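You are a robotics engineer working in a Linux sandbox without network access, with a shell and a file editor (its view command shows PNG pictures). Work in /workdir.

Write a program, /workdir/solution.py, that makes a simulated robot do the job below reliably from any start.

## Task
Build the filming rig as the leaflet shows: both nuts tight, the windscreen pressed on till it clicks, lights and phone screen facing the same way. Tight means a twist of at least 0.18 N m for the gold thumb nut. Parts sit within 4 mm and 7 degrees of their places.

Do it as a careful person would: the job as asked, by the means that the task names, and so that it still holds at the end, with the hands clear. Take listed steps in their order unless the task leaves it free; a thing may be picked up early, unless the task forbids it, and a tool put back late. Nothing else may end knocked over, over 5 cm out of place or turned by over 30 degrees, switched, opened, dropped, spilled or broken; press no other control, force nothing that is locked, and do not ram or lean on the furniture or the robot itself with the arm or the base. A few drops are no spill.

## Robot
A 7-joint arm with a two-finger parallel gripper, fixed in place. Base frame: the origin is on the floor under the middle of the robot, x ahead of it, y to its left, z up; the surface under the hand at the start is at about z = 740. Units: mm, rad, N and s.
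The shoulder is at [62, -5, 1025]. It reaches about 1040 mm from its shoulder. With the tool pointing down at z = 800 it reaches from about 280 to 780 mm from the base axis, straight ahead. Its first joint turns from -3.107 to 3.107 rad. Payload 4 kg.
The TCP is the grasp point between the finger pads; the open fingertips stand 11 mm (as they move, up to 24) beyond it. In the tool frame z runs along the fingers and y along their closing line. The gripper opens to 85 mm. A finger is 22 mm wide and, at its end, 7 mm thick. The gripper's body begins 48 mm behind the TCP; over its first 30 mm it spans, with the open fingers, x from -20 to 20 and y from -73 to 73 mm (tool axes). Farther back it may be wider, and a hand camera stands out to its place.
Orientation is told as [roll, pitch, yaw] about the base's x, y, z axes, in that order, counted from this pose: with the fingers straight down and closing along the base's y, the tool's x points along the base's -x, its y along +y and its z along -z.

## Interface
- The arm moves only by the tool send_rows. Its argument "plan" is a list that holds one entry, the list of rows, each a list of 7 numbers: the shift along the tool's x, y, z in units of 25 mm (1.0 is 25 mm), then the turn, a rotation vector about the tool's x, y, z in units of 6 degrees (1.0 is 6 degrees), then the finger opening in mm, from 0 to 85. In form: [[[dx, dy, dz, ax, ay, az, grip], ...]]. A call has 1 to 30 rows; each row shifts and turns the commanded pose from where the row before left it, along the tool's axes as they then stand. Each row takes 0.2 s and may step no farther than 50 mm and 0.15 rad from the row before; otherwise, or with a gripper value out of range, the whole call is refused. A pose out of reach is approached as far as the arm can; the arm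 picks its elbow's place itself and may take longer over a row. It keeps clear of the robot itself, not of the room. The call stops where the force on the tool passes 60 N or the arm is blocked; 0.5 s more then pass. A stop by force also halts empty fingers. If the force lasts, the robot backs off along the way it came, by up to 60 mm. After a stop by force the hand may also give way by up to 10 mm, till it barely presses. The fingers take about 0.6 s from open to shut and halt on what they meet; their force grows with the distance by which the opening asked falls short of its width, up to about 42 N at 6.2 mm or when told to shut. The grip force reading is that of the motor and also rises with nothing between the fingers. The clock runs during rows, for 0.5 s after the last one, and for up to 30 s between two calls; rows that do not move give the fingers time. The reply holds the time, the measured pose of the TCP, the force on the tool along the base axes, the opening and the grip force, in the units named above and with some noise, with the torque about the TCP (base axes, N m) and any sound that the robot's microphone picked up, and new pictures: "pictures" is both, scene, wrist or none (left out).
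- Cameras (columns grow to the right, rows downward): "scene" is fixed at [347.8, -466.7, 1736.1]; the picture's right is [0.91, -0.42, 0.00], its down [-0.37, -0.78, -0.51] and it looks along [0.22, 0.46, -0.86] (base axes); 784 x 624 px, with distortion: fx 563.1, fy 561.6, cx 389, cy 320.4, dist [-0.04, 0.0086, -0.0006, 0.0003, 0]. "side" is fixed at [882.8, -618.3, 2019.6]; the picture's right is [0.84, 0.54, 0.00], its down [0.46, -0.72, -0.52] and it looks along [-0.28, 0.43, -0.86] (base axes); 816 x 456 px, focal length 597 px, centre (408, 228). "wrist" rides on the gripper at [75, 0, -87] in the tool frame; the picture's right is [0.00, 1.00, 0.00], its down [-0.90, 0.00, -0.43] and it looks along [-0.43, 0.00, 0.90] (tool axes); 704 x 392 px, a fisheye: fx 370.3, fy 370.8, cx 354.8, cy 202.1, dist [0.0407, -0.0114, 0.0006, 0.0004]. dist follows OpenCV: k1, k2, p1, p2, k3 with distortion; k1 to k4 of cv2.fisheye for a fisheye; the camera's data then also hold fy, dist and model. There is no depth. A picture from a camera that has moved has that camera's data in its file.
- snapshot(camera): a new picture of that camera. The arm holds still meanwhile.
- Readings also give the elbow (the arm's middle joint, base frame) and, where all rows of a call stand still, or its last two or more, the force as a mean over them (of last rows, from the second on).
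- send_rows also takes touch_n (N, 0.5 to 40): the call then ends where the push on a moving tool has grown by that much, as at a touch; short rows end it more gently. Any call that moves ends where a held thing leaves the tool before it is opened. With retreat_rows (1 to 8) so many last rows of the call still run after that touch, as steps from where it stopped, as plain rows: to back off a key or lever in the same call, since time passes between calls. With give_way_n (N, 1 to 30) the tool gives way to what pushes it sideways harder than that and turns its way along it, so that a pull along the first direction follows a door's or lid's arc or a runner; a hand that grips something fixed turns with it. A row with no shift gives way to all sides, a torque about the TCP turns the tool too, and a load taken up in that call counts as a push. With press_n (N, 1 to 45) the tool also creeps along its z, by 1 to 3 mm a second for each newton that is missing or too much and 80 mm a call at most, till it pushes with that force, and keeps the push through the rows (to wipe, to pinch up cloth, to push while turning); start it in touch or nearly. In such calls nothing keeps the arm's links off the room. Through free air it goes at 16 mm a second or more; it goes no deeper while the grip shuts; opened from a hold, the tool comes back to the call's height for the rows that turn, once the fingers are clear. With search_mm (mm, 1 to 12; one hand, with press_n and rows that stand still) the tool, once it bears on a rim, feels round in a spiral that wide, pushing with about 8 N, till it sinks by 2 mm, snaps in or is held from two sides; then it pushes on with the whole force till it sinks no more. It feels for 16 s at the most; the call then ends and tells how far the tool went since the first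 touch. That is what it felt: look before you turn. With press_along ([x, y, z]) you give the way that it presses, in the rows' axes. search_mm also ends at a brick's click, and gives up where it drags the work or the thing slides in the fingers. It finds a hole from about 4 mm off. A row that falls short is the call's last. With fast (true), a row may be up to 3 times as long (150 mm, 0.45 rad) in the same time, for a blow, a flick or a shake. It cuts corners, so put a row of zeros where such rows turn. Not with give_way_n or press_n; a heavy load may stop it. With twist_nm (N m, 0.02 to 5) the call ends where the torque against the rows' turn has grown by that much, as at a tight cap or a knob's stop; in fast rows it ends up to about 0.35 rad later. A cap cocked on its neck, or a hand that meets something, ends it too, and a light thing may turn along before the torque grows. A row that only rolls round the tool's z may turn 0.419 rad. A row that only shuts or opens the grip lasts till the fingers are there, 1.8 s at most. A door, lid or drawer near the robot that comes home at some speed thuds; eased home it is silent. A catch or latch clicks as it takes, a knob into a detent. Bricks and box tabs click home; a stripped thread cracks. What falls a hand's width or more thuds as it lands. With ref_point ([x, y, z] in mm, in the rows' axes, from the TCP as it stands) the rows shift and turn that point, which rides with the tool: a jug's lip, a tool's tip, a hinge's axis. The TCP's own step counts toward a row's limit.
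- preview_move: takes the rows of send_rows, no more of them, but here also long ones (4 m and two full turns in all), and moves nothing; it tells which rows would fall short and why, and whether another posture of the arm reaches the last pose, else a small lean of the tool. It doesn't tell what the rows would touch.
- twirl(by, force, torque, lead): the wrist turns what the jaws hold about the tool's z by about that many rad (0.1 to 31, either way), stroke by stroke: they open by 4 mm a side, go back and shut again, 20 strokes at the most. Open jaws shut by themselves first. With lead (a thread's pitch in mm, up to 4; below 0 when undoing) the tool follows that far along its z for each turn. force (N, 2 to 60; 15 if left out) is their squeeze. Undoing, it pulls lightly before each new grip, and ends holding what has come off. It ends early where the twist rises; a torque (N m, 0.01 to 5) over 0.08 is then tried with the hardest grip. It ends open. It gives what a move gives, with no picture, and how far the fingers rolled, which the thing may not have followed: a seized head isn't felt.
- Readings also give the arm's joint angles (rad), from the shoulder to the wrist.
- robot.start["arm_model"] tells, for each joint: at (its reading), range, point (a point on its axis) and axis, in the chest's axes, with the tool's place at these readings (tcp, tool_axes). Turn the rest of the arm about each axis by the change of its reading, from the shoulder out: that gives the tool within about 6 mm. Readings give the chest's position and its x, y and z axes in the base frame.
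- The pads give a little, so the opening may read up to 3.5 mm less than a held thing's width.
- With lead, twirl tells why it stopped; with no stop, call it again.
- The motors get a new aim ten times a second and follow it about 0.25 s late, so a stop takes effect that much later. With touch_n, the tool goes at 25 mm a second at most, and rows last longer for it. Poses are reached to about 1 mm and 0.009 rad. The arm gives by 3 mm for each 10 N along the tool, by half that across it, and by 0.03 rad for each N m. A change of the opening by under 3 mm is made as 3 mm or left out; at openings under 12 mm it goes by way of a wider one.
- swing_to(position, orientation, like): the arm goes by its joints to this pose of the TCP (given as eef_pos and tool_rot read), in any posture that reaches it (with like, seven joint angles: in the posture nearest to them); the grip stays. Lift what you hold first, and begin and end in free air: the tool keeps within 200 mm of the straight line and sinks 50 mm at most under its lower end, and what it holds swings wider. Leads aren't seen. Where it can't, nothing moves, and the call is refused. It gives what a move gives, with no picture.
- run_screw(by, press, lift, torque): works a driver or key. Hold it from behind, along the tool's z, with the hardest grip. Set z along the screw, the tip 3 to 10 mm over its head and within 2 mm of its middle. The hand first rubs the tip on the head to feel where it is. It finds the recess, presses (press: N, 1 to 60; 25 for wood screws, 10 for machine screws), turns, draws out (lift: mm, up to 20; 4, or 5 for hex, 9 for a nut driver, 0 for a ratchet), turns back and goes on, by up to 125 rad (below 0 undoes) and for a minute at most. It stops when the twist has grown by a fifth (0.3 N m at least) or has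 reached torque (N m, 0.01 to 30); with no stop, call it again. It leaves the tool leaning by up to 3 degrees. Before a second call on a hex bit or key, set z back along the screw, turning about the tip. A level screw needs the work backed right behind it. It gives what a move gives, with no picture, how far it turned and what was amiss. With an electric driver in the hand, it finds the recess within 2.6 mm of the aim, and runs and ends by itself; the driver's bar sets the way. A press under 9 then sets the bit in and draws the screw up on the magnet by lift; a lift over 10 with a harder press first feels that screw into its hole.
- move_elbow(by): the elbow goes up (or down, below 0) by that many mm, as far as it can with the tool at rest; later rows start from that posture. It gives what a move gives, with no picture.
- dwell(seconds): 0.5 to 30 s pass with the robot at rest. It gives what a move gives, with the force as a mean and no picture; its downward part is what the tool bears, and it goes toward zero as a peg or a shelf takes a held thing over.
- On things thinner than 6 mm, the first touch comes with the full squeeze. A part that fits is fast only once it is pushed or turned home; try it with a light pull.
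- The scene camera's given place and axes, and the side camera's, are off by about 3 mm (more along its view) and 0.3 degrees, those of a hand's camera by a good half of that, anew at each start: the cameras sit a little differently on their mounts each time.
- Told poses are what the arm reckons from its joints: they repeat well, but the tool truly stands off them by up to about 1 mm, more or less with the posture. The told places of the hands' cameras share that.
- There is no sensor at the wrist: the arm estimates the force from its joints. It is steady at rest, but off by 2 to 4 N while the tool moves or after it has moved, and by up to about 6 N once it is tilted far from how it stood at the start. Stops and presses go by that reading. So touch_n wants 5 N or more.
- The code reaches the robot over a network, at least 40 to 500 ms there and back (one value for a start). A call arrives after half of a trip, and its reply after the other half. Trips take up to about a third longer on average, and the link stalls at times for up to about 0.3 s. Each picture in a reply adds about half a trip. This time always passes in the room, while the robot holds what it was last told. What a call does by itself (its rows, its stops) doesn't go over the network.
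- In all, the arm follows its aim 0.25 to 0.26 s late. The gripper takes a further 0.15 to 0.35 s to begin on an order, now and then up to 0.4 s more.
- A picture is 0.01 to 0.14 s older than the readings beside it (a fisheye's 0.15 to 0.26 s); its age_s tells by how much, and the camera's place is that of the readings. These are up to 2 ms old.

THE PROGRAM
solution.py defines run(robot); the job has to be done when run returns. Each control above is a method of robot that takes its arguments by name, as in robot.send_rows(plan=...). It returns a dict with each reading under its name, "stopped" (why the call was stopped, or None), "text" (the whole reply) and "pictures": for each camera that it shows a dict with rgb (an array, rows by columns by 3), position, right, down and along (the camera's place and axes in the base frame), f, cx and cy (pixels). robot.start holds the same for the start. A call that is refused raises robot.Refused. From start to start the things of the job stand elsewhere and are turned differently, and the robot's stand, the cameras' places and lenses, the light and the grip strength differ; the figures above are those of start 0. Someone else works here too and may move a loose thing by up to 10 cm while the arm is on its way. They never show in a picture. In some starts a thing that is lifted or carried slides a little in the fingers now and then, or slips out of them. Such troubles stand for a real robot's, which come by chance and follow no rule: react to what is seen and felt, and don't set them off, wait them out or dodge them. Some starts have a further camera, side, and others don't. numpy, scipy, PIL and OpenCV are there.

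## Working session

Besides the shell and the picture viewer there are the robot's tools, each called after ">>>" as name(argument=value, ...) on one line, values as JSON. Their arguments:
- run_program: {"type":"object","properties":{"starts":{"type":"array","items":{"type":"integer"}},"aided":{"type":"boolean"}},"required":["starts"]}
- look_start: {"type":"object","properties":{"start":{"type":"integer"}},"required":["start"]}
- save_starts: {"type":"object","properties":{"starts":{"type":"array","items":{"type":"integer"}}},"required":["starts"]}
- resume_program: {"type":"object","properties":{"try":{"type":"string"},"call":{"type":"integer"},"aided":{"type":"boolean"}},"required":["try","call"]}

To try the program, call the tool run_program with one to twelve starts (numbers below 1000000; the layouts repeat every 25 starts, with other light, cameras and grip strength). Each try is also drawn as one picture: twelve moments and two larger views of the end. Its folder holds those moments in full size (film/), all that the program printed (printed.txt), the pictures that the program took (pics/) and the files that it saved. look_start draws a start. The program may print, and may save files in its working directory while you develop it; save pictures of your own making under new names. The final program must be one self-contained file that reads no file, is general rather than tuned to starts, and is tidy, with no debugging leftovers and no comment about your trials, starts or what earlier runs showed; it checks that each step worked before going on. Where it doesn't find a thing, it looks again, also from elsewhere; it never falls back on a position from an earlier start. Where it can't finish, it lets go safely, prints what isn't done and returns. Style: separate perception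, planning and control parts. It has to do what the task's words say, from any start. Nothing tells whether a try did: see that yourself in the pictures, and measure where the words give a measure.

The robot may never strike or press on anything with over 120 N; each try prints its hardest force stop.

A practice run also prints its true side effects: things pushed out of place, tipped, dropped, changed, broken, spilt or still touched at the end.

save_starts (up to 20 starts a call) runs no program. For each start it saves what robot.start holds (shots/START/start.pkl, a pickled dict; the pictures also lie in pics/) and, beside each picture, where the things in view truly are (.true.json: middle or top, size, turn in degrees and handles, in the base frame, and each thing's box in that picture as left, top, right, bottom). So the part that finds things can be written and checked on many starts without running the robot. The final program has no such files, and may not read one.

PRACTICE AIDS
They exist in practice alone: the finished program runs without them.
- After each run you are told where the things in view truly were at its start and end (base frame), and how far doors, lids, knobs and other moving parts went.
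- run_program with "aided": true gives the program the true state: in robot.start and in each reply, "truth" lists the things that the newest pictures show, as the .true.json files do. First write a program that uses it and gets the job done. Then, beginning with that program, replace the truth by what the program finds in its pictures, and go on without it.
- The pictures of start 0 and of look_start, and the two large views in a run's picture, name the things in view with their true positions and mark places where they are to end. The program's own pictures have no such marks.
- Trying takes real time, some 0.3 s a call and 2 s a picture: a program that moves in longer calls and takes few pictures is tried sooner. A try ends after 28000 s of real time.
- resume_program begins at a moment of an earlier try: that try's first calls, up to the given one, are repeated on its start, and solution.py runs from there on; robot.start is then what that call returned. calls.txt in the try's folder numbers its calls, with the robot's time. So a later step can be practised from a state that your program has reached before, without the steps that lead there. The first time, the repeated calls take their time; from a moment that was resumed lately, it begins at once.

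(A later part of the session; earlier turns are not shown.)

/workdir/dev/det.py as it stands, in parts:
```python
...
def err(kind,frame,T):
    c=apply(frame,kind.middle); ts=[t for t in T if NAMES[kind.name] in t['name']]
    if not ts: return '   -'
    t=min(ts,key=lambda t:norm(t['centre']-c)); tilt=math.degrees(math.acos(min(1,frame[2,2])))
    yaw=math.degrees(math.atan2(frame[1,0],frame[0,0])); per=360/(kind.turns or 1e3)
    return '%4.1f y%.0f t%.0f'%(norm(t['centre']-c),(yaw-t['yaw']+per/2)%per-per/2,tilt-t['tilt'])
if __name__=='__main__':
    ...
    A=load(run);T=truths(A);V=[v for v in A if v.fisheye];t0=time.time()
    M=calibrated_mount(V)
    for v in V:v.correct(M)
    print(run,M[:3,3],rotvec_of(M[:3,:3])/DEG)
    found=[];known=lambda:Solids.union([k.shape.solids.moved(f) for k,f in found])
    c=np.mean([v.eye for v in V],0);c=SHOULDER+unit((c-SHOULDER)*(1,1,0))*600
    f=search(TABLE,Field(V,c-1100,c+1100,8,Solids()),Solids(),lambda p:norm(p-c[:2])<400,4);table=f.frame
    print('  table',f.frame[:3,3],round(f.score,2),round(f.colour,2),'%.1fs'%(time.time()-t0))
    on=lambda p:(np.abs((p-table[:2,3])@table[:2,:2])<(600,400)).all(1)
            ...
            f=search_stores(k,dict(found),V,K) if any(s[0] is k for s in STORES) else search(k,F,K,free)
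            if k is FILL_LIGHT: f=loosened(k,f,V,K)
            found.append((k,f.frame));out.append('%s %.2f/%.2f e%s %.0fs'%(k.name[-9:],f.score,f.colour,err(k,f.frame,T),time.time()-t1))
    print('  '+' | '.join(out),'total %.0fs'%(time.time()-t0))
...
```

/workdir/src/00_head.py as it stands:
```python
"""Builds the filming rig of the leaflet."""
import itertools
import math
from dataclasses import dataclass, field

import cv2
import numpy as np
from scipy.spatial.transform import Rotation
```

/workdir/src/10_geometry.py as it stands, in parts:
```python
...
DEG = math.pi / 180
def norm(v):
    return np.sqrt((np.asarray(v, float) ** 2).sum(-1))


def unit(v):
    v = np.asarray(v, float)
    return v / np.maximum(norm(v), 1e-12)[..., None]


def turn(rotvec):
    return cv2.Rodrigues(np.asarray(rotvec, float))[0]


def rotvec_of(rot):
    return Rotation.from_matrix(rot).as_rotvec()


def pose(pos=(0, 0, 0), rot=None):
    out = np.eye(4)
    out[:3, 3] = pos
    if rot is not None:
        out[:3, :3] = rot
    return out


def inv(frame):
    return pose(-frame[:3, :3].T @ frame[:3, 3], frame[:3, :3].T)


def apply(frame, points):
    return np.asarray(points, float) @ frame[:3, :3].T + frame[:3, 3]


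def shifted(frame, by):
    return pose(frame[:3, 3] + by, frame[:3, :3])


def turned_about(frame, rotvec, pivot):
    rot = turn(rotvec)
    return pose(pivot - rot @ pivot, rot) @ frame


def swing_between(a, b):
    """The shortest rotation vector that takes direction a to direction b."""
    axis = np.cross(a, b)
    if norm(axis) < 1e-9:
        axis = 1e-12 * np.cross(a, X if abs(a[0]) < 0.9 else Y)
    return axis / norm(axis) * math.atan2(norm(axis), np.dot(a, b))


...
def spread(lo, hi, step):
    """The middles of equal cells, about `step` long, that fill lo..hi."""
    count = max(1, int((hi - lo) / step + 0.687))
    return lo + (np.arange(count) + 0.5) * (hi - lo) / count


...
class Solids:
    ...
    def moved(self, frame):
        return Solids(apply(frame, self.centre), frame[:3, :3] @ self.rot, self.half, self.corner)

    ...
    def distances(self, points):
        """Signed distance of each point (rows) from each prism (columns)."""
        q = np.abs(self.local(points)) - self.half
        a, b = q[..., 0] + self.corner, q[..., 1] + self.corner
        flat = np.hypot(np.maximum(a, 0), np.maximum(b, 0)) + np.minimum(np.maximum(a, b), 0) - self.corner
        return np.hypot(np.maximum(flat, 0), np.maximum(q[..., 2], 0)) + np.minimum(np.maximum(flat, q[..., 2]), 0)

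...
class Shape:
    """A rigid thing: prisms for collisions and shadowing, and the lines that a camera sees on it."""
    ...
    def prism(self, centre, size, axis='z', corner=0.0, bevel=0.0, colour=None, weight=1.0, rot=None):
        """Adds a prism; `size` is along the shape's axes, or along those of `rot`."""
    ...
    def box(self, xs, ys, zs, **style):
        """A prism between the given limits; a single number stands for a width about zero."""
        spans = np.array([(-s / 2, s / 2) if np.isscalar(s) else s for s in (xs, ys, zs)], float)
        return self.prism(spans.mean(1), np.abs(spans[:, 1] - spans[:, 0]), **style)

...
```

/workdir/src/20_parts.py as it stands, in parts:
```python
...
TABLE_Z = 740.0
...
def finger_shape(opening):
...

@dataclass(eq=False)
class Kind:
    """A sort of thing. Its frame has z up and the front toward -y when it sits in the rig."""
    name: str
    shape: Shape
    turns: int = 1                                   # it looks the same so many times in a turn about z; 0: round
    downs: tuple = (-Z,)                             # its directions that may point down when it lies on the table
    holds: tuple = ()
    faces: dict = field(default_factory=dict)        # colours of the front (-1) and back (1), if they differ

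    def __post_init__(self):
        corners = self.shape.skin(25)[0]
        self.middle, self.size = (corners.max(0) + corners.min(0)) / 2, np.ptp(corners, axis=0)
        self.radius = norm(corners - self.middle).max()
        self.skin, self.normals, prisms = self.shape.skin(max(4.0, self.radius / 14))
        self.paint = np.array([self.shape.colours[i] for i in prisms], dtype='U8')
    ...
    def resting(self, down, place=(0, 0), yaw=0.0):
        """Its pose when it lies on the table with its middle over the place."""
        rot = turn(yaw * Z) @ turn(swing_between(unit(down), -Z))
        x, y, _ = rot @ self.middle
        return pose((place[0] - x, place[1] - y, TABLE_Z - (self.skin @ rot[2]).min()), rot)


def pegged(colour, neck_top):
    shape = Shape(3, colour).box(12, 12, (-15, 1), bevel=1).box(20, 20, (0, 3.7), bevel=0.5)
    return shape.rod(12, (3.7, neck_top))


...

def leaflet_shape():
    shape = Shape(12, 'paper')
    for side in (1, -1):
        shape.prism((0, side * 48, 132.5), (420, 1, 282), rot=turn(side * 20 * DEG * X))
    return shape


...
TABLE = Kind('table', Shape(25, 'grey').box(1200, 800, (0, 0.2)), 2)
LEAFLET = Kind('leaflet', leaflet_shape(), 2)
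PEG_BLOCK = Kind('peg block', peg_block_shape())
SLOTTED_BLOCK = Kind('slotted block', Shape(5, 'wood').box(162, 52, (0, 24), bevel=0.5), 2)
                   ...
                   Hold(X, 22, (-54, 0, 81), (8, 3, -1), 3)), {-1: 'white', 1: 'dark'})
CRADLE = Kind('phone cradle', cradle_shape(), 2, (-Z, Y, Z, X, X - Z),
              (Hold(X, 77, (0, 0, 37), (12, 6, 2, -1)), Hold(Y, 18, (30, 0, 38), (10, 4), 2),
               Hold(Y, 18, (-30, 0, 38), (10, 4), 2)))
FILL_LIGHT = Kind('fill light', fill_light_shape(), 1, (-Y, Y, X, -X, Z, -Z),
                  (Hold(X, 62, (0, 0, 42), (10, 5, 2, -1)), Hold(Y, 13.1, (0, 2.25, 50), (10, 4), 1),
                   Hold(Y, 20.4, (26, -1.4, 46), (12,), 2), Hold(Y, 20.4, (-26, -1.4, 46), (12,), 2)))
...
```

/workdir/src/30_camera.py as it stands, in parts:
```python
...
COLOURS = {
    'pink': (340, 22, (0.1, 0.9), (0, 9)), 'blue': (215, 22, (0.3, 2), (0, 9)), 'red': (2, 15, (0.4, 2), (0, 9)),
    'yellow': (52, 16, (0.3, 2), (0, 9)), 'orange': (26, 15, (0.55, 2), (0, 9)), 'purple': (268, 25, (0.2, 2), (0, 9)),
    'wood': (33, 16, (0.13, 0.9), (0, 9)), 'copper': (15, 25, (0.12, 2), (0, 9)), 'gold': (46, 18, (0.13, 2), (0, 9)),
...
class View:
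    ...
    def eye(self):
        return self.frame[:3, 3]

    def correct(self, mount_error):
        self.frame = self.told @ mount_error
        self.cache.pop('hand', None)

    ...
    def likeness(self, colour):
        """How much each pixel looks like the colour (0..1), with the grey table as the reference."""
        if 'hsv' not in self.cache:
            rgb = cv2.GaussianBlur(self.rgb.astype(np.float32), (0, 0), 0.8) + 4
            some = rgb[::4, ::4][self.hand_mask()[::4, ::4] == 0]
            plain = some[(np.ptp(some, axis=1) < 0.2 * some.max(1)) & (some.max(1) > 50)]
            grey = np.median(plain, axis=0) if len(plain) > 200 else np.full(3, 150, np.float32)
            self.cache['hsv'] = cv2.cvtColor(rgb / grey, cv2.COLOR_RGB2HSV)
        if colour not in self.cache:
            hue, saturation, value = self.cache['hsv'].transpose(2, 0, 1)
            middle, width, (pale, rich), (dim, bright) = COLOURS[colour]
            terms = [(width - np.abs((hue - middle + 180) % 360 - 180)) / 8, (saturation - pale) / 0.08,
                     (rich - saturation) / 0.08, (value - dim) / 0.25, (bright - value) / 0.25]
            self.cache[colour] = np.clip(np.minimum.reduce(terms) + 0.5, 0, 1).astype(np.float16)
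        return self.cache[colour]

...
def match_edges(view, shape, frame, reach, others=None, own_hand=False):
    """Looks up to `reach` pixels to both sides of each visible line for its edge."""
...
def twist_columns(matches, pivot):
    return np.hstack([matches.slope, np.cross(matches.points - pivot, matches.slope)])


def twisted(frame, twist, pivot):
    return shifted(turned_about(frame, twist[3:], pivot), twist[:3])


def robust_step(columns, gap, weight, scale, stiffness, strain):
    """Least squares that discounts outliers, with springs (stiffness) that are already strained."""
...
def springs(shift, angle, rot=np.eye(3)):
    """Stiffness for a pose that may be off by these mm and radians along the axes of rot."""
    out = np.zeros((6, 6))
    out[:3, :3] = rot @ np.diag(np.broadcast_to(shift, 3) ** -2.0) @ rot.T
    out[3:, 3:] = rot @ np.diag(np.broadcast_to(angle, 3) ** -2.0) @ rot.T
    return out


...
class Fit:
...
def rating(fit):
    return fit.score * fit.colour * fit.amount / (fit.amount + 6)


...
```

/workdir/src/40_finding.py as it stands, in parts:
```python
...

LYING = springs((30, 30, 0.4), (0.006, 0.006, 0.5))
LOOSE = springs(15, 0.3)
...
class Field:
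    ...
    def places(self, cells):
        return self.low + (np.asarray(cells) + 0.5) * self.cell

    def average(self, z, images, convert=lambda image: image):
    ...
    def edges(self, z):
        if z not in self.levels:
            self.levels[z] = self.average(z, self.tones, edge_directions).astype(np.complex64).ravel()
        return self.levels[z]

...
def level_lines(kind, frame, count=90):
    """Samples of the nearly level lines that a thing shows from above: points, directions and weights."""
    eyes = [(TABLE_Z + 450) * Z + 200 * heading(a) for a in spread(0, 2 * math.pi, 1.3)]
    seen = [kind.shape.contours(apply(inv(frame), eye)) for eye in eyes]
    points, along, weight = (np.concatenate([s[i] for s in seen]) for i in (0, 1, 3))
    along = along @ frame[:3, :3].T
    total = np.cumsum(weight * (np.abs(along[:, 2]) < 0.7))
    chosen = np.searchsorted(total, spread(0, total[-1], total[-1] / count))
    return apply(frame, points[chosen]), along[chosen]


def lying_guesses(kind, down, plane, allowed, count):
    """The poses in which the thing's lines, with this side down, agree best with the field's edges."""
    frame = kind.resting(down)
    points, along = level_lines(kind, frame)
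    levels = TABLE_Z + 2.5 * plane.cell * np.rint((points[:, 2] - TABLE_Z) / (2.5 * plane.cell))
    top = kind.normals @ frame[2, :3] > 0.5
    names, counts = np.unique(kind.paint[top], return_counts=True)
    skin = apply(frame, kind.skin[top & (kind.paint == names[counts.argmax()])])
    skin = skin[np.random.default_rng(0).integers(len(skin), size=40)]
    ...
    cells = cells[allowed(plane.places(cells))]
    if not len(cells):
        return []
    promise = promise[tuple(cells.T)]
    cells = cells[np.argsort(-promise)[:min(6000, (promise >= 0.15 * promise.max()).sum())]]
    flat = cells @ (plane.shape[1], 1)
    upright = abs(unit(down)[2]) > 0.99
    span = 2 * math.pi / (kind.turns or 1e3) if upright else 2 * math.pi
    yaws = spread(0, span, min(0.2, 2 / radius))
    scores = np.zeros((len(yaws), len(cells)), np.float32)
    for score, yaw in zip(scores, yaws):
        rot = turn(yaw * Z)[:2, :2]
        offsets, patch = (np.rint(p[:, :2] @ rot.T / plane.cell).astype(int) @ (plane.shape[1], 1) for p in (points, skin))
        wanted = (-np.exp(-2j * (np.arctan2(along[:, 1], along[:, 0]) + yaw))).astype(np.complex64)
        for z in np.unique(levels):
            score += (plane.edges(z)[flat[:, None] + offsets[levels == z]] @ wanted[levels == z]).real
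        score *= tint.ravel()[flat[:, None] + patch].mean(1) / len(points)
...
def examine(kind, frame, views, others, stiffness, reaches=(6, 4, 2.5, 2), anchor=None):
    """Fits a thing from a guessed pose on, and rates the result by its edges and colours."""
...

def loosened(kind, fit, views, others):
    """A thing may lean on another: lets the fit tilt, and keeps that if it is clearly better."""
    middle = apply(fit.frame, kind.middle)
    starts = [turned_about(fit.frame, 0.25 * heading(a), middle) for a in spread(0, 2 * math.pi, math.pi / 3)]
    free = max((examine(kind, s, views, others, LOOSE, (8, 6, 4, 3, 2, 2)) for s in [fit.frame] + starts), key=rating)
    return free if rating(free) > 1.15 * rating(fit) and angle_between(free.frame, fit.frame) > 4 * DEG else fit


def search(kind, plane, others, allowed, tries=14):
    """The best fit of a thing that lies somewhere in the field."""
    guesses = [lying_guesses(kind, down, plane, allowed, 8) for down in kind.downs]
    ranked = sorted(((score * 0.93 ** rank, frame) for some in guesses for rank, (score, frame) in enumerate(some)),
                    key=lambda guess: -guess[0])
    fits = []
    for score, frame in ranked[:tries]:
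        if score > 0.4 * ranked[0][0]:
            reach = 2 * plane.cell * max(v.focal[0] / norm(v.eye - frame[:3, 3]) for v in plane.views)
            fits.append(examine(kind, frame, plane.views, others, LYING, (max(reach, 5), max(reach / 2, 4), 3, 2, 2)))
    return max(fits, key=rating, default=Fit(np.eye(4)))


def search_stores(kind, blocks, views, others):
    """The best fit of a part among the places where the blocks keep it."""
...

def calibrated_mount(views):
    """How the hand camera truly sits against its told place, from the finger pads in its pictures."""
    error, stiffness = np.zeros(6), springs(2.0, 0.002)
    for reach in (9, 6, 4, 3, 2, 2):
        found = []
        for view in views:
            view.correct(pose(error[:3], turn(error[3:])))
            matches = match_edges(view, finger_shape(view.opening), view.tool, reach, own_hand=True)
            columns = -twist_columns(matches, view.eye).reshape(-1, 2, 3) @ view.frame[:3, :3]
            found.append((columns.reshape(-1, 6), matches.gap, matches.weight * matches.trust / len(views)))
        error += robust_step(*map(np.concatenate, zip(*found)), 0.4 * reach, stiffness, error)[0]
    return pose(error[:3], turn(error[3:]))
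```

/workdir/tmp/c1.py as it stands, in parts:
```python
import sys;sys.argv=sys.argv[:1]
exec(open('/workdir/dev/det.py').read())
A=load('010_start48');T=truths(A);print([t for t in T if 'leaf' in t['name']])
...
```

View /workdir/tmp/m.png

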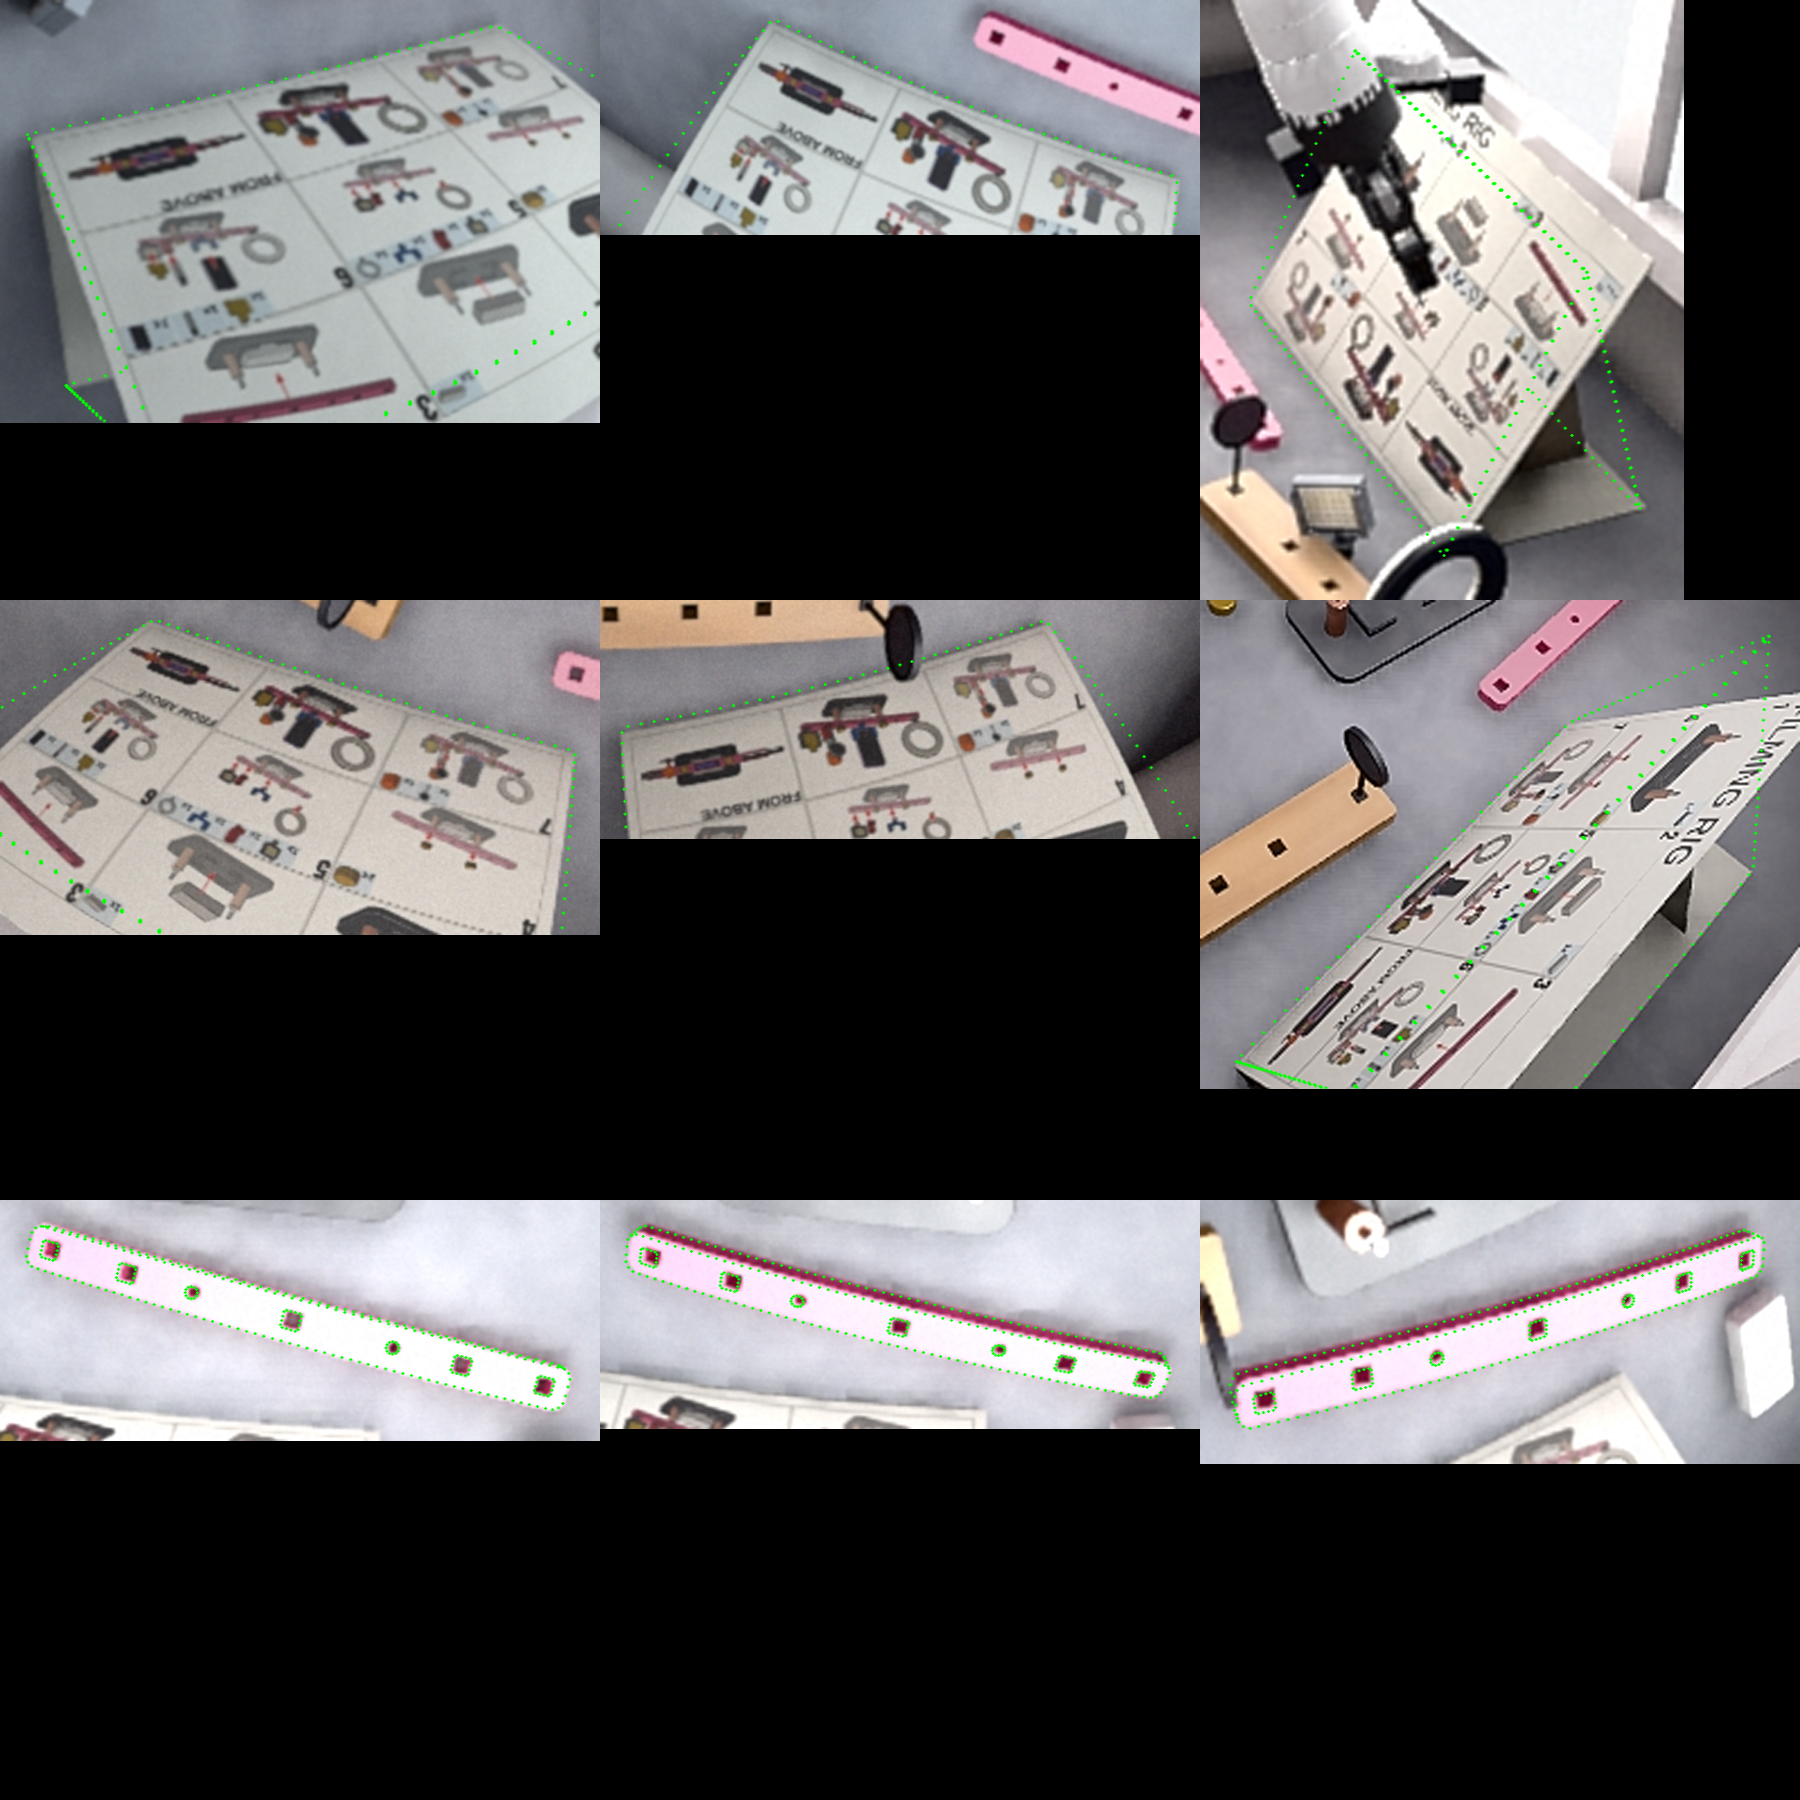

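```bash
cd /workdir; cat > dev/ed.py <<'E'
def ed(p,*pairs):
    p='/workdir/'+p; s=open(p).read()
    for a,b in zip(pairs[::2],pairs[1::2]):
        assert s.count(a)==1,(s.count(a),a)
        s=s.replace(a,b)
    open(p,'w').write(s)
def redef(p,name,new):
    """replace a top-level def/class or a method (name with leading 4 spaces)"""
    import re
    p='/workdir/'+p; L=open(p).read().split('\n'); ind=len(name)-len(name.lstrip()); name=name.strip()
    i=[k for k,l in enumerate(L) if re.match(' '*ind+r'(def|class) '+name+r'\b',l)]; assert len(i)==1,(name,i); i=i[0]
    j=i+1
    while j<len(L) and (not L[j].strip() or len(L[j])-len(L[j].lstrip())>ind): j+=1
    while not L[j-1].strip(): j-=1
    if not new.strip():
        while not L[i-1].strip(): i-=1
    L[i:j]=new.strip('\n').split('\n') if new.strip() else []
    open(p,'w').write('\n'.join(L))
E
python3 - <<'E'
exec(open('/workdir/dev/ed.py').read())
redef('src/20_parts.py','leaflet_shape','''
def leaflet_shape():
    board = Shape(12, 'paper').prism((0, -3.5, 132.5), (420, 1.5, 323), rot=turn(-35 * DEG * X))
    return board.box(420, 193, (0, 1), colour='any', weight=0.5)
''')
ed('src/20_parts.py',"leaflet_shape(), 2)","leaflet_shape())")
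ed('src/30_camera.py','''            self.cache['hsv'] = cv2.cvtColor(rgb / grey, cv2.COLOR_RGB2HSV)
''','''            self.cache['hsv'] = cv2.cvtColor(rgb / grey, cv2.COLOR_RGB2HSV)
            self.cache['glare'] = np.clip((np.median(rgb, axis=2) - 235) / 25, 0, 0.6)
''','''            self.cache[colour] = np.clip(np.minimum.reduce(terms) + 0.5, 0, 1).astype(np.float16)
''','''            floor = self.cache['glare'] if bright > 1 else 0
            self.cache[colour] = np.clip(np.minimum.reduce(terms) + 0.5, floor, 1).astype(np.float16)
''',"'pink': (340, 22, (0.1, 0.9)","'pink': (330, 32, (0.08, 0.9)")
redef('src/40_finding.py','calibrated_mount','''
def calibrate(views, things=()):
    """How the hand camera truly sits against its told place: the finger pads must be where the hand has them,
    and the things (which are refitted) must be at the same place in all views."""
    ties = [springs(2.0, 0.005)] + [springs((30, 30, 0.7), (0.002, 0.002, 0.5))] * len(things)
    strain = np.zeros((len(ties), 6))
    for reach in (4, 3, 2, 2) if things else (9, 6, 4, 3, 2):
        found = []
        for view in views:
            error = inv(view.told) @ view.frame
            strain[0] = *error[:3, 3], *rotvec_of(error[:3, :3])
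            seen = [match_edges(view, finger_shape(view.opening), view.tool, reach, own_hand=True)]
            seen += [match_edges(view, thing.kind.shape, thing.frame, reach) for thing in things]
            for index, m in enumerate(seen):
                if m:
                    columns = np.zeros((len(m.gap), len(ties), 6))
                    columns[:, 0] = -(twist_columns(m, view.eye).reshape(-1, 3) @ view.frame[:3, :3]).reshape(-1, 6)
                    if index:
                        columns[:, index] = twist_columns(m, things[index - 1].frame[:3, 3])
                    found.append((columns.reshape(len(m.gap), -1), m.gap, m.weight * m.trust * (1 if index else 0.2)))
        step = robust_step(*map(np.concatenate, zip(*found)), 0.4 * reach, block_diag(*ties), strain.ravel())[0]
        strain += step.reshape(-1, 6)
        for thing, twist in zip(things, step.reshape(-1, 6)[1:]):
            thing.frame = twisted(thing.frame, twist, thing.frame[:3, 3])
        for view in views:
            view.correct(pose(strain[0, :3], turn(strain[0, 3:])))
    return pose(strain[0, :3], turn(strain[0, 3:]))
''')
ed('src/00_head.py','from scipy.spatial','from scipy.linalg import block_diag\nfrom scipy.spatial')
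ed('src/20_parts.py','''def pegged(''','''@dataclass(eq=False)
class Thing:
    kind: Kind
    frame: np.ndarray

    @property
    def middle(self):
        return apply(self.frame, self.kind.middle)

    @property
    def solids(self):
        return self.kind.shape.solids.moved(self.frame)


def pegged(''')
ed('src/40_finding.py','min(0.2, 2 / radius)','min(0.2, 1.5 / radius)','''    return max(fits, key=rating, default=Fit(np.eye(4)))


def search_stores''','''    return polished(kind, max(fits, key=rating), plane.views, others, LYING) if fits else Fit(np.eye(4))


def search_stores''','''def loosened(''','''def polished(kind, fit, views, others, stiffness, nudge=4.0):
    """A line may have caught the edge beside its own: tries again from poses close by."""
    middle = apply(fit.frame, kind.middle)
    starts = [shifted(fit.frame, nudge * way) for way in (X, Y, -X, -Y)]
    starts += [turned_about(fit.frame, side * 1.5 * nudge / kind.radius * Z, middle) for side in (1, -1)]
    return max([fit] + [examine(kind, s, views, others, stiffness, (5, 4, 3, 2), fit.frame) for s in starts], key=rating)


def loosened(''')
ed('dev/det.py','''    M=calibrated_mount(V)
    for v in V:v.correct(M)
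    print(run,M[:3,3],rotvec_of(M[:3,:3])/DEG)
''','''    M=calibrate(V)
''','''            if k is FILL_LIGHT''','''            if k is SLOTTED_BLOCK:
                th=[Thing(*x) for x in found]+[Thing(k,f.frame)];M=calibrate(V,th);found[:]=[(t.kind,t.frame) for t in th[:-1]];f.frame=th[-1].frame;print(run,M[:3,3],rotvec_of(M[:3,:3])/DEG)
            if k is FILL_LIGHT''',"'%.1fs'%(time.time()-t0))","end=' ')","%.2f/%.2f e%s %.0fs'%(k.name[-9:],f.score,f.colour,err(k,f.frame,T),time.time()-t1)","%.0f/%.0f%s'%(k.name.replace('microphone ','').replace('phone ','')[:4],100*f.score,100*f.colour,err(k,f.frame,T))",
"    return '%4.1f y%.0f t%.0f'%(norm(t['centre']-c),(yaw-t['yaw']+per/2)%per-per/2,tilt-t['tilt'])","    e=(norm(t['centre']-c),(yaw-t['yaw']+per/2)%per-per/2,tilt-t['tilt'])\n    return ' e%.1f y%.0f t%.0f'%e if max(map(abs,e))>2.2 else ''","return '   -'","return '?'")
E
export OMP_NUM_THREADS=1 OPENBLAS_NUM_THREADS=1; ls runs | grep -E '^0(09|10)' | xargs -P2 -n1 python3 dev/det.py
```

```text
  table [648.35 235.36 739.85] 0.68 0.89 009_start28 [-0.69  0.49 -0.22] [-0.08 -0.38  0.04]
  bar 84/100 | peg  81/91 | slot 70/84 | ring 88/97 | pop  80/69 | phon 82/73 | ligh 65/79 | micr 71/76 | base 67/98 | leaf 38/83 e197.0 y180 t1 | crad 67/90 e2.9 y0 t0 | moun 75/96 | wind 86/79 e3.2 y0 t0 | thum 82/99 | thum 70/95 | batt 74/94 | fill 60/100 e1.1 y-163 t-0 total 22s
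  table [645.28 135.51 740.47] 0.66 0.91 009_start25 [-0.67  1.22  0.52] [-0.02  0.03 -0.12]
  bar 86/100 | peg  84/95 | slot 79/88 | ring 92/96 | pop  82/62 | phon 83/69 e2.3 y-0 t0 | ligh 65/84 | micr 75/73 | base 71/98 | leaf 79/92 e4.1 y-0 t2 | crad 75/96 | moun 73/98 | wind 93/83 | thum 83/99 | thum 84/98 | batt 94/95 | fill 67/100 total 22s
  table [648.43 133.53 739.5 ] 0.65 0.92 010_start26 [0.69 0.46 1.19] [-0.03 -0.11 -0.06]
  bar 56/87 e49.3 y0 t1 | peg  86/92 | slot 76/86 | ring 86/96 | pop  80/75 | phon 82/73 | ligh 65/78 | micr 72/74 | base 68/98 | leaf 29/86 e312.9 y169 t1 | crad 67/92 | moun 69/97 | wind 93/44 | thum 85/96 | thum 78/99 | batt 84/97 | fill 67/100 total 21s
  table [698.94  82.89 740.05] 0.69 0.92 010_start12 [ 0.42 -0.15 -2.53] [0.11 0.02 0.21]
  bar 50/75 e47.8 y-0 t2 | peg  79/85 e2.4 y-0 t1 | slot 61/77 | ring 89/96 | pop  77/75 e2.3 y-0 t0 | phon 73/58 e3.5 y0 t0 | ligh 54/94 e2.4 y-0 t1 | micr 62/79 | base 73/98 | leaf 39/90 e175.7 y-12 t0 | crad 66/91 | moun 75/79 | wind 80/74 | thum 82/93 | thum 74/91 | batt 58/72 e499.8 y85 t0 | fill 49/100 total 23s
  table [648.09 135.64 740.03] 0.71 0.93 010_start27 [ 0.38 -0.75  0.98] [-0.11  0.02  0.06]
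  bar 87/100 | peg  75/94 | slot 80/89 | ring 87/99 | pop  78/75 | phon 84/67 | ligh 77/80 | micr 77/73 | base 70/98 | leaf 42/84 e209.2 y-4 t1 | crad 73/92 | moun 70/98 | wind 92/71 | thum 81/98 | thum 79/96 | batt 92/94 | fill 66/100 total 22s
  table [698.73 134.81 740.44] 0.65 0.94 010_start29 [-0.47  0.04 -1.62] [-0.12 -0.09 -0.14]
  bar 71/100 e2.4 y0 t1 | peg  72/95 e2.2 y-0 t1 | slot 78/86 e2.4 y-0 t1 | ring 90/97 | pop  79/64 | phon 84/77 | ligh 62/77 e2.2 y-0 t1 | micr 75/76 e2.2 y-0 t1 | base 71/98 | leaf 31/81 e532.2 y86 t0 | crad 71/95 | moun 67/90 e2.4 y0 t-0 | wind 95/54 | thum 84/98 | thum 80/95 | batt 90/93 | fill 64/100 total 24s
  table [649.59 133.55 740.93] 0.56 0.93 010_start32 [-1.61 -1.56 -0.35] [-0.16 -0.04 -0.13]
  bar 75/100 e2.9 y-0 t1 | peg  65/95 | slot 69/88 | ring 90/96 | pop  74/61 | phon 77/71 | ligh 66/79 | micr 72/70 | base 65/98 | leaf 74/94 e7.0 y-0 t3 | crad 65/98 e2.8 y0 t0 | moun 67/94 | wind 92/50 | thum 81/94 | thum 68/93 | batt 82/98 | fill 66/100 total 23s
  table [646.91 136.01 739.61] 0.64 0.9 010_start35 [-0.34 -0.85 -2.02] [-0.19  0.3  -0.04]
  bar 77/100 e3.2 y0 t1 | peg  63/95 e2.9 y0 t1 | slot 65/89 | ring 84/97 | pop  79/69 | phon 82/68 | ligh 66/80 | micr 80/77 | base 72/98 | leaf 49/83 e127.3 y4 t0 | crad 25/34 e475.8 y80 t90 | moun 71/99 | wind 79/76 e3.6 y-0 t0 | thum 85/96 | thum 84/97 | batt 82/97 | fill 58/100 total 24s
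  table [ 483.62 -503.96  739.02] 0.63 0.89 010_start41 [-0.01  0.42 -3.89] [-0.01  0.06  0.22]
  bar 75/100 e2.4 y0 t1 | peg  78/96 e3.6 y0 t1 | slot 73/84 | ring 91/98 | pop  80/67 | phon 83/78 | ligh 61/90 | micr 69/72 | base 75/98 | leaf 32/97 e778.2 y-101 t2 | crad 68/98 | moun 67/97 | wind 92/86 | thum 77/93 | thum 79/90 | batt 78/95 | fill 62/100 total 32s
  table [434.75 554.17 740.31] 0.72 0.89 010_start43 [-0.47  1.21  1.86] [-0.19 -0.01 -0.17]
  bar 72/100 e3.1 y-0 t1 | peg  82/94 e2.4 y-0 t1 | slot 74/89 | ring 86/98 | pop  82/78 | phon 80/77 | ligh 64/94 | micr 73/80 e2.9 y-0 t0 | base 72/98 | leaf 21/91 e213.4 y-180 t0 | crad 70/95 | moun 74/97 | wind 95/62 | thum 88/99 | thum 83/99 | batt 91/98 | fill 72/100 total 31s
  table [697.99  85.73 739.99] 0.68 0.96 010_start46 [ 1.25 -1.18 -0.76] [-0.05 -0.1   0.07]
  bar 50/82 e72.7 y0 t1 | peg  79/97 | slot 61/83 e14.4 y0 t0 | ring 90/94 | pop  78/70 | phon 39/45 e9.5 y-0 t1 | ligh 29/47 e13.6 y-86 t0 | micr 29/67 e126.4 y0 t0 | base 68/98 | leaf 58/87 e39.0 y-0 t2 | crad 68/98 | moun 73/84 | wind 94/75 | thum 82/98 | thum 77/99 | batt 93/94 | fill 63/100 total 22s
  table [645.56 236.79 739.81] 0.69 0.9 010_start48 [ 0.87  0.51 -0.02] [-0.05 -0.   -0.06]
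  bar 62/85 e60.3 y-0 t1 | peg  85/93 | slot 75/86 e2.2 y-0 t1 | ring 90/94 | pop  77/70 | phon 79/69 | ligh 60/81 | micr 76/78 | base 67/98 | leaf 42/88 e101.0 y-2 t0 | crad 71/95 | moun 27/64 e13.1 y-70 t-32 | wind 92/71 e2.5 y0 t0 | thum 84/100 e2.3 y0 t0 | thum 77/93 | batt 91/81 | fill 36/100 e146.9 y-51 t73 total 22s
```

```bash
cd /workdir; python3 - <<'E'
exec(open('/workdir/dev/ed.py').read())
redef('src/20_parts.py','leaflet_shape','''
def leaflet_shape():
    lean = turn(-35 * DEG * X)
    shape = Shape(12).box(420, 193, (0, 1)).prism((0, -2, 132.5), (420, 1.5, 323), rot=lean, weight=0.3)
    return shape.prism((0, -77.5, 24.6), (418, 2.5, 58), rot=lean, colour='paper', weight=0)
''')
ed('src/20_parts.py',"(-Z, Y, Z, X, X - Z)","(-Z, Y + 0.02 * Z, Z, X, X - Z)","(-Y, Y, X, -X, Z, -Z)","(-Y, Y + 0.02 * Z, X, -X, Z, -Z)")
ed('src/30_camera.py',"'orange': (26, 15, (0.55, 2)","'orange': (26, 17, (0.5, 2)")
redef('src/40_finding.py','lying_guesses','''
def top_patch(kind, frame):
    """The main colour that a thing shows from above, and samples of where it has it."""
    top = kind.normals @ frame[2, :3] > 0.5
    names, counts = np.unique(kind.paint[top], return_counts=True)
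    colour = names[(counts * (names != 'any')).argmax()]
    skin = apply(frame, kind.skin[top & (kind.paint == colour)])
    return colour, skin[np.random.default_rng(0).integers(len(skin), size=30)]


def lying_guesses(kind, down, plane, allowed, count):
    """The poses in which the thing's lines and colour, with this side down, agree best with the field."""
    frame = kind.resting(down)
    points, along = level_lines(kind, frame)
    levels = TABLE_Z + 2.5 * plane.cell * np.rint((points[:, 2] - TABLE_Z) / (2.5 * plane.cell))
    colour, patch = top_patch(kind, frame)
    tint = plane.colour(colour, patch[:, 2].mean())
    radius = int(norm(np.vstack([points, patch])[:, :2]).max() / plane.cell) + 2
    stride = 1 if radius < 14 else 2
    cells = np.mgrid[radius:plane.shape[0] - radius:stride, radius:plane.shape[1] - radius:stride].reshape(2, -1).T
    busy = np.abs(plane.edges(np.sort(levels)[len(levels) // 2])).reshape(plane.shape)
    for sign, reach in ((tint, radius // 2), (busy, radius)):
        cells = cells[cv2.dilate(sign, np.ones((2 * reach + 1,) * 2, np.uint8))[tuple(cells.T)] > 0.2]
    cells = cells[allowed(plane.places(cells))]
    if not len(cells):
        return []
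    flat = cells @ (plane.shape[1], 1)
    span = 2 * math.pi / (kind.turns or 1e3) if abs(unit(down)[2]) > 0.99 else 2 * math.pi
    yaws = spread(0, span, min(0.2, 1.7 / radius))
    scores = np.zeros((len(yaws), len(cells)), np.float32)
    for score, yaw in zip(scores, yaws):
        rot = turn(yaw * Z)[:2, :2]
        lines, spots = (np.rint(p[:, :2] @ rot.T / plane.cell).astype(int) @ (plane.shape[1], 1) for p in (points, patch))
        wanted = (-np.exp(-2j * (np.arctan2(along[:, 1], along[:, 0]) + yaw))).astype(np.complex64)
        for z in np.unique(levels):
            score += (wanted[levels == z] @ plane.edges(z).take(lines[levels == z, None] + flat)).real
        score *= tint.take(spots[:, None] + flat).mean(0) / len(points)
    guesses = []
    for _ in range(count):
        row, column = np.unravel_index(scores.argmax(), scores.shape)
        guesses.append((scores[row, column], kind.resting(down, plane.places(cells[column]), yaws[row])))
        apart = np.abs((yaws - yaws[row] + span / 2) % span - span / 2)
        scores[np.ix_(apart < 0.5, norm(cells - cells[column]) < max(4, 0.15 * radius))] = -1
    return guesses
''')
redef('src/40_finding.py','search','''
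def clashes(kind, frame, others):
    return len(others) > 0 and others.distances(apply(frame, kind.skin[::3])).min() < -4


def search(kind, plane, others, allowed, leaning=False):
    """The best fit of a thing that lies, or leans, somewhere in the field."""
    downs = kind.downs
    if leaning:
        downs = [turn(swing_between(-Z, unit(d))) @ (0.3 * way - Z) for d in downs for way in (X, Y, -X, -Y)]
    guesses = [lying_guesses(kind, down, plane, allowed, 10) for down in downs]
    ranked = sorted(((score * 0.95 ** rank, frame) for some in guesses for rank, (score, frame) in enumerate(some)),
                    key=lambda guess: -guess[0])
    fits, stiffness = [], LOOSE if leaning else LYING
    for score, frame in ranked[:30 if leaning else 14]:
        if score > 0.35 * ranked[0][0]:
            reach = 2 * plane.cell * max(v.focal[0] / norm(v.eye - frame[:3, 3]) for v in plane.views)
            fit = examine(kind, frame, plane.views, others, stiffness, (max(reach, 5), max(reach / 2, 4), 3, 2, 2))
            if not clashes(kind, fit.frame, others):
                fits.append(fit)
    return polished(kind, max(fits, key=rating), plane.views, others, stiffness) if fits else Fit(np.eye(4))
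''')
redef('src/40_finding.py','loosened','')
ed('src/40_finding.py','(0.006, 0.006, 0.5)','(0.002, 0.002, 0.5)','(0.002, 0.002, 0.5))] * len','(0.0005, 0.0005, 0.5))] * len')
ed('dev/det.py','lambda p:norm(p-c[:2])<400,4)','lambda p:norm(p-c[:2])<400)','if k is FILL_LIGHT: f=loosened(k,f,V,K)','if k is FILL_LIGHT and rating(f)<.45: f=max(f,search(k,F,K,free,True),key=rating)',"max(map(abs,e))>2.2","max(map(abs,e))>3.2")
E
export OMP_NUM_THREADS=1 OPENBLAS_NUM_THREADS=1; ls runs | grep -E '^0(09|10)' | xargs -P2 -n1 python3 dev/det.py | cut -c1-330 | sed 's/table.*\(0[01][09]_start[0-9]*\).*/\1/'
```

```text
  009_start28
  bar 84/100 | peg  81/91 | slot 70/84 | ring 88/97 | pop  80/69 | phon 82/73 | ligh 65/79 | micr 72/76 | base 66/98 | leaf 62/92 e26.7 y0 t0 | crad 67/90 | moun 74/96 | wind 86/84 | thum 82/99 | thum 70/95 | batt 74/94 | fill 59/100 e1.2 y-47 t-0 total 17s
  009_start25
  bar 85/100 | peg  84/95 | slot 79/88 | ring 92/96 | pop  82/62 | phon 83/69 | ligh 66/84 | micr 75/73 | base 70/99 | leaf 85/91 e3.6 y-0 t0 | crad 75/96 | moun 73/98 | wind 93/87 | thum 83/99 | thum 84/98 | batt 94/95 | fill 67/100 total 18s
  010_start26
  bar 65/97 e10.8 y0 t0 | peg  86/92 | slot 76/86 | ring 86/96 | pop  80/75 | phon 82/73 | ligh 65/78 | micr 72/74 | base 67/98 | leaf 87/91 e4.0 y0 t0 | crad 67/92 | moun 72/99 | wind 94/53 | thum 86/96 | thum 74/98 | batt 84/97 | fill 62/100 total 17s
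  010_start12
  bar 52/72 e59.3 y-0 t0 | peg  78/85 | slot 61/77 | ring 89/97 | pop  77/74 | phon 74/58 e3.4 y0 t0 | ligh 54/94 | micr 62/79 | base 72/98 | leaf 47/84 e32.4 y-1 t0 | crad 66/90 | moun 75/79 | wind 81/82 | thum 82/93 | thum 74/91 | batt 80/86 | fill 49/100 total 20s
  010_start27
  bar 86/100 | peg  74/94 | slot 79/89 | ring 87/99 | pop  78/75 | phon 84/67 | ligh 77/80 | micr 77/73 | base 70/97 | leaf 85/91 e3.7 y0 t0 | crad 73/92 | moun 71/97 | wind 91/75 | thum 81/98 | thum 79/96 | batt 92/94 | fill 66/100 total 17s
  010_start29
  bar 70/100 | peg  71/95 | slot 77/85 | ring 90/96 | pop  79/65 | phon 84/78 | ligh 61/77 | micr 74/76 | base 70/98 | leaf 79/91 e4.9 y0 t0 | crad 71/95 | moun 68/91 | wind 95/61 | thum 85/98 | thum 79/95 | batt 90/93 | fill 64/100 total 18s
  010_start32
  bar 75/100 | peg  65/95 | slot 69/88 | ring 90/96 | pop  74/61 | phon 77/71 | ligh 66/78 | micr 72/70 | base 63/98 | leaf 81/93 e5.1 y-0 t1 | crad 65/98 | moun 66/94 | wind 92/57 | thum 81/94 | thum 68/92 | batt 83/98 | fill 66/100 total 18s
  010_start35
  bar 76/100 | peg  62/95 | slot 64/89 | ring 84/97 | pop  80/68 | phon 82/68 | ligh 66/80 | micr 80/77 | base 72/98 | leaf 60/99 e112.3 y4 t0 | crad 72/96 | moun 71/99 | wind 79/80 e3.6 y0 t0 | thum 85/96 | thum 83/97 | batt 80/95 | fill 59/100 total 20s
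  010_start41
  bar 74/100 | peg  76/96 e3.4 y0 t0 | slot 73/84 | ring 91/98 | pop  80/66 | phon 83/78 | ligh 61/90 | micr 69/72 | base 74/98 | leaf 84/92 e3.9 y-0 t0 | crad 68/98 | moun 67/97 | wind 92/89 | thum 76/93 | thum 78/90 | batt 76/95 | fill 62/100 total 22s
  010_start43
  bar 70/100 | peg  82/93 | slot 72/89 | ring 86/98 | pop  82/78 | phon 80/77 | ligh 64/94 | micr 73/80 | base 72/99 | leaf 86/89 e4.6 y-0 t0 | crad 70/95 | moun 73/97 | wind 95/74 | thum 88/99 | thum 83/99 | batt 90/98 | fill 71/100 total 22s
  010_start46
  bar 45/81 e71.0 y0 t0 | peg  78/97 | slot 73/87 | ring 90/94 | pop  79/70 | phon 78/71 | ligh 62/80 | micr 69/73 | base 68/98 | leaf 84/92 e4.4 y-0 t0 | crad 68/98 | moun 73/84 | wind 94/80 | thum 82/97 | thum 77/99 | batt 93/94 | fill 62/100 total 19s
  010_start48
  bar 86/100 | peg  84/93 | slot 74/86 | ring 90/94 | pop  77/70 | phon 79/69 | ligh 60/81 | micr 76/78 | base 67/98 | leaf 85/92 | crad 70/95 | moun 72/84 | wind 92/77 | thum 84/100 | thum 77/94 | batt 89/78 | fill 62/83 total 36s
```

```bash
cd /workdir; python3 - <<'E'
exec(open('/workdir/dev/ed.py').read())
ed('src/40_finding.py','''    stride = 1 if radius < 14 else 2
    cells = np.mgrid[radius:plane.shape[0] - radius:stride, radius:plane.shape[1] - radius:stride].reshape(2, -1).T
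''','''    cells = np.mgrid[radius:plane.shape[0] - radius, radius:plane.shape[1] - radius].reshape(2, -1).T
    cells = cells[cells.sum(1) % 2 == 0]
''','''            self.levels[z] = self.average(z, self.tones, edge_directions).astype(np.complex64).ravel()
''','''            sharp = self.average(z, self.tones, edge_directions)
            soft = cv2.GaussianBlur(np.dstack([sharp.real, sharp.imag]).astype(np.float32), (3, 3), 0.7)
            self.levels[z] = soft.view(np.complex64).ravel()
''','''    total = np.cumsum(weight * (np.abs(along[:, 2]) < 0.7))
    chosen = np.searchsorted(total, spread(0, total[-1], total[-1] / count))
''','''    weight = weight * (np.abs(along[:, 2]) < 0.7)
    bearing = np.rint(np.arctan2(along[:, 1], along[:, 0]) / (math.pi / 4)).astype(int) % 4
    weight /= np.sqrt(np.bincount(bearing, weight)[bearing] + 1)
    chosen = np.random.default_rng(0).choice(len(points), count, p=weight / weight.sum())
''')
ed('dev/det.py',"out.append(","(rating(f)<.42 or 'e' in err(k,f.frame,T)) and out.append(","max(map(abs,e))>3.2","max(map(abs,e))>(6 if kind is LEAFLET else 3.7)")
E
export OMP_NUM_THREADS=1 OPENBLAS_NUM_THREADS=1; ls runs | grep -E '^0(09|10)' | xargs -P2 -n1 python3 dev/det.py | cut -c1-330 | sed 's/table.*\(0[01][09]_start[0-9]*\).*/\1/' | paste - -
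```

```text
  009_start28	  fill 59/100 e1.3 y-52 t-0 total 20s
  009_start25	   total 22s
  010_start26	   total 22s
  010_start12	   total 25s
  010_start27	  leaf 36/98 e365.0 y175 t0 | crad 21/30 e358.1 y29 t91 total 25s
  010_start29	   total 24s
  010_start32	   total 23s
  010_start35	   total 25s
  010_start41	   total 29s
  010_start43	  leaf 65/87 e33.3 y-0 t0 total 29s
  010_start46	   total 25s
  010_start48	  moun 39/64 e11.1 y-46 t-0 total 50s
```

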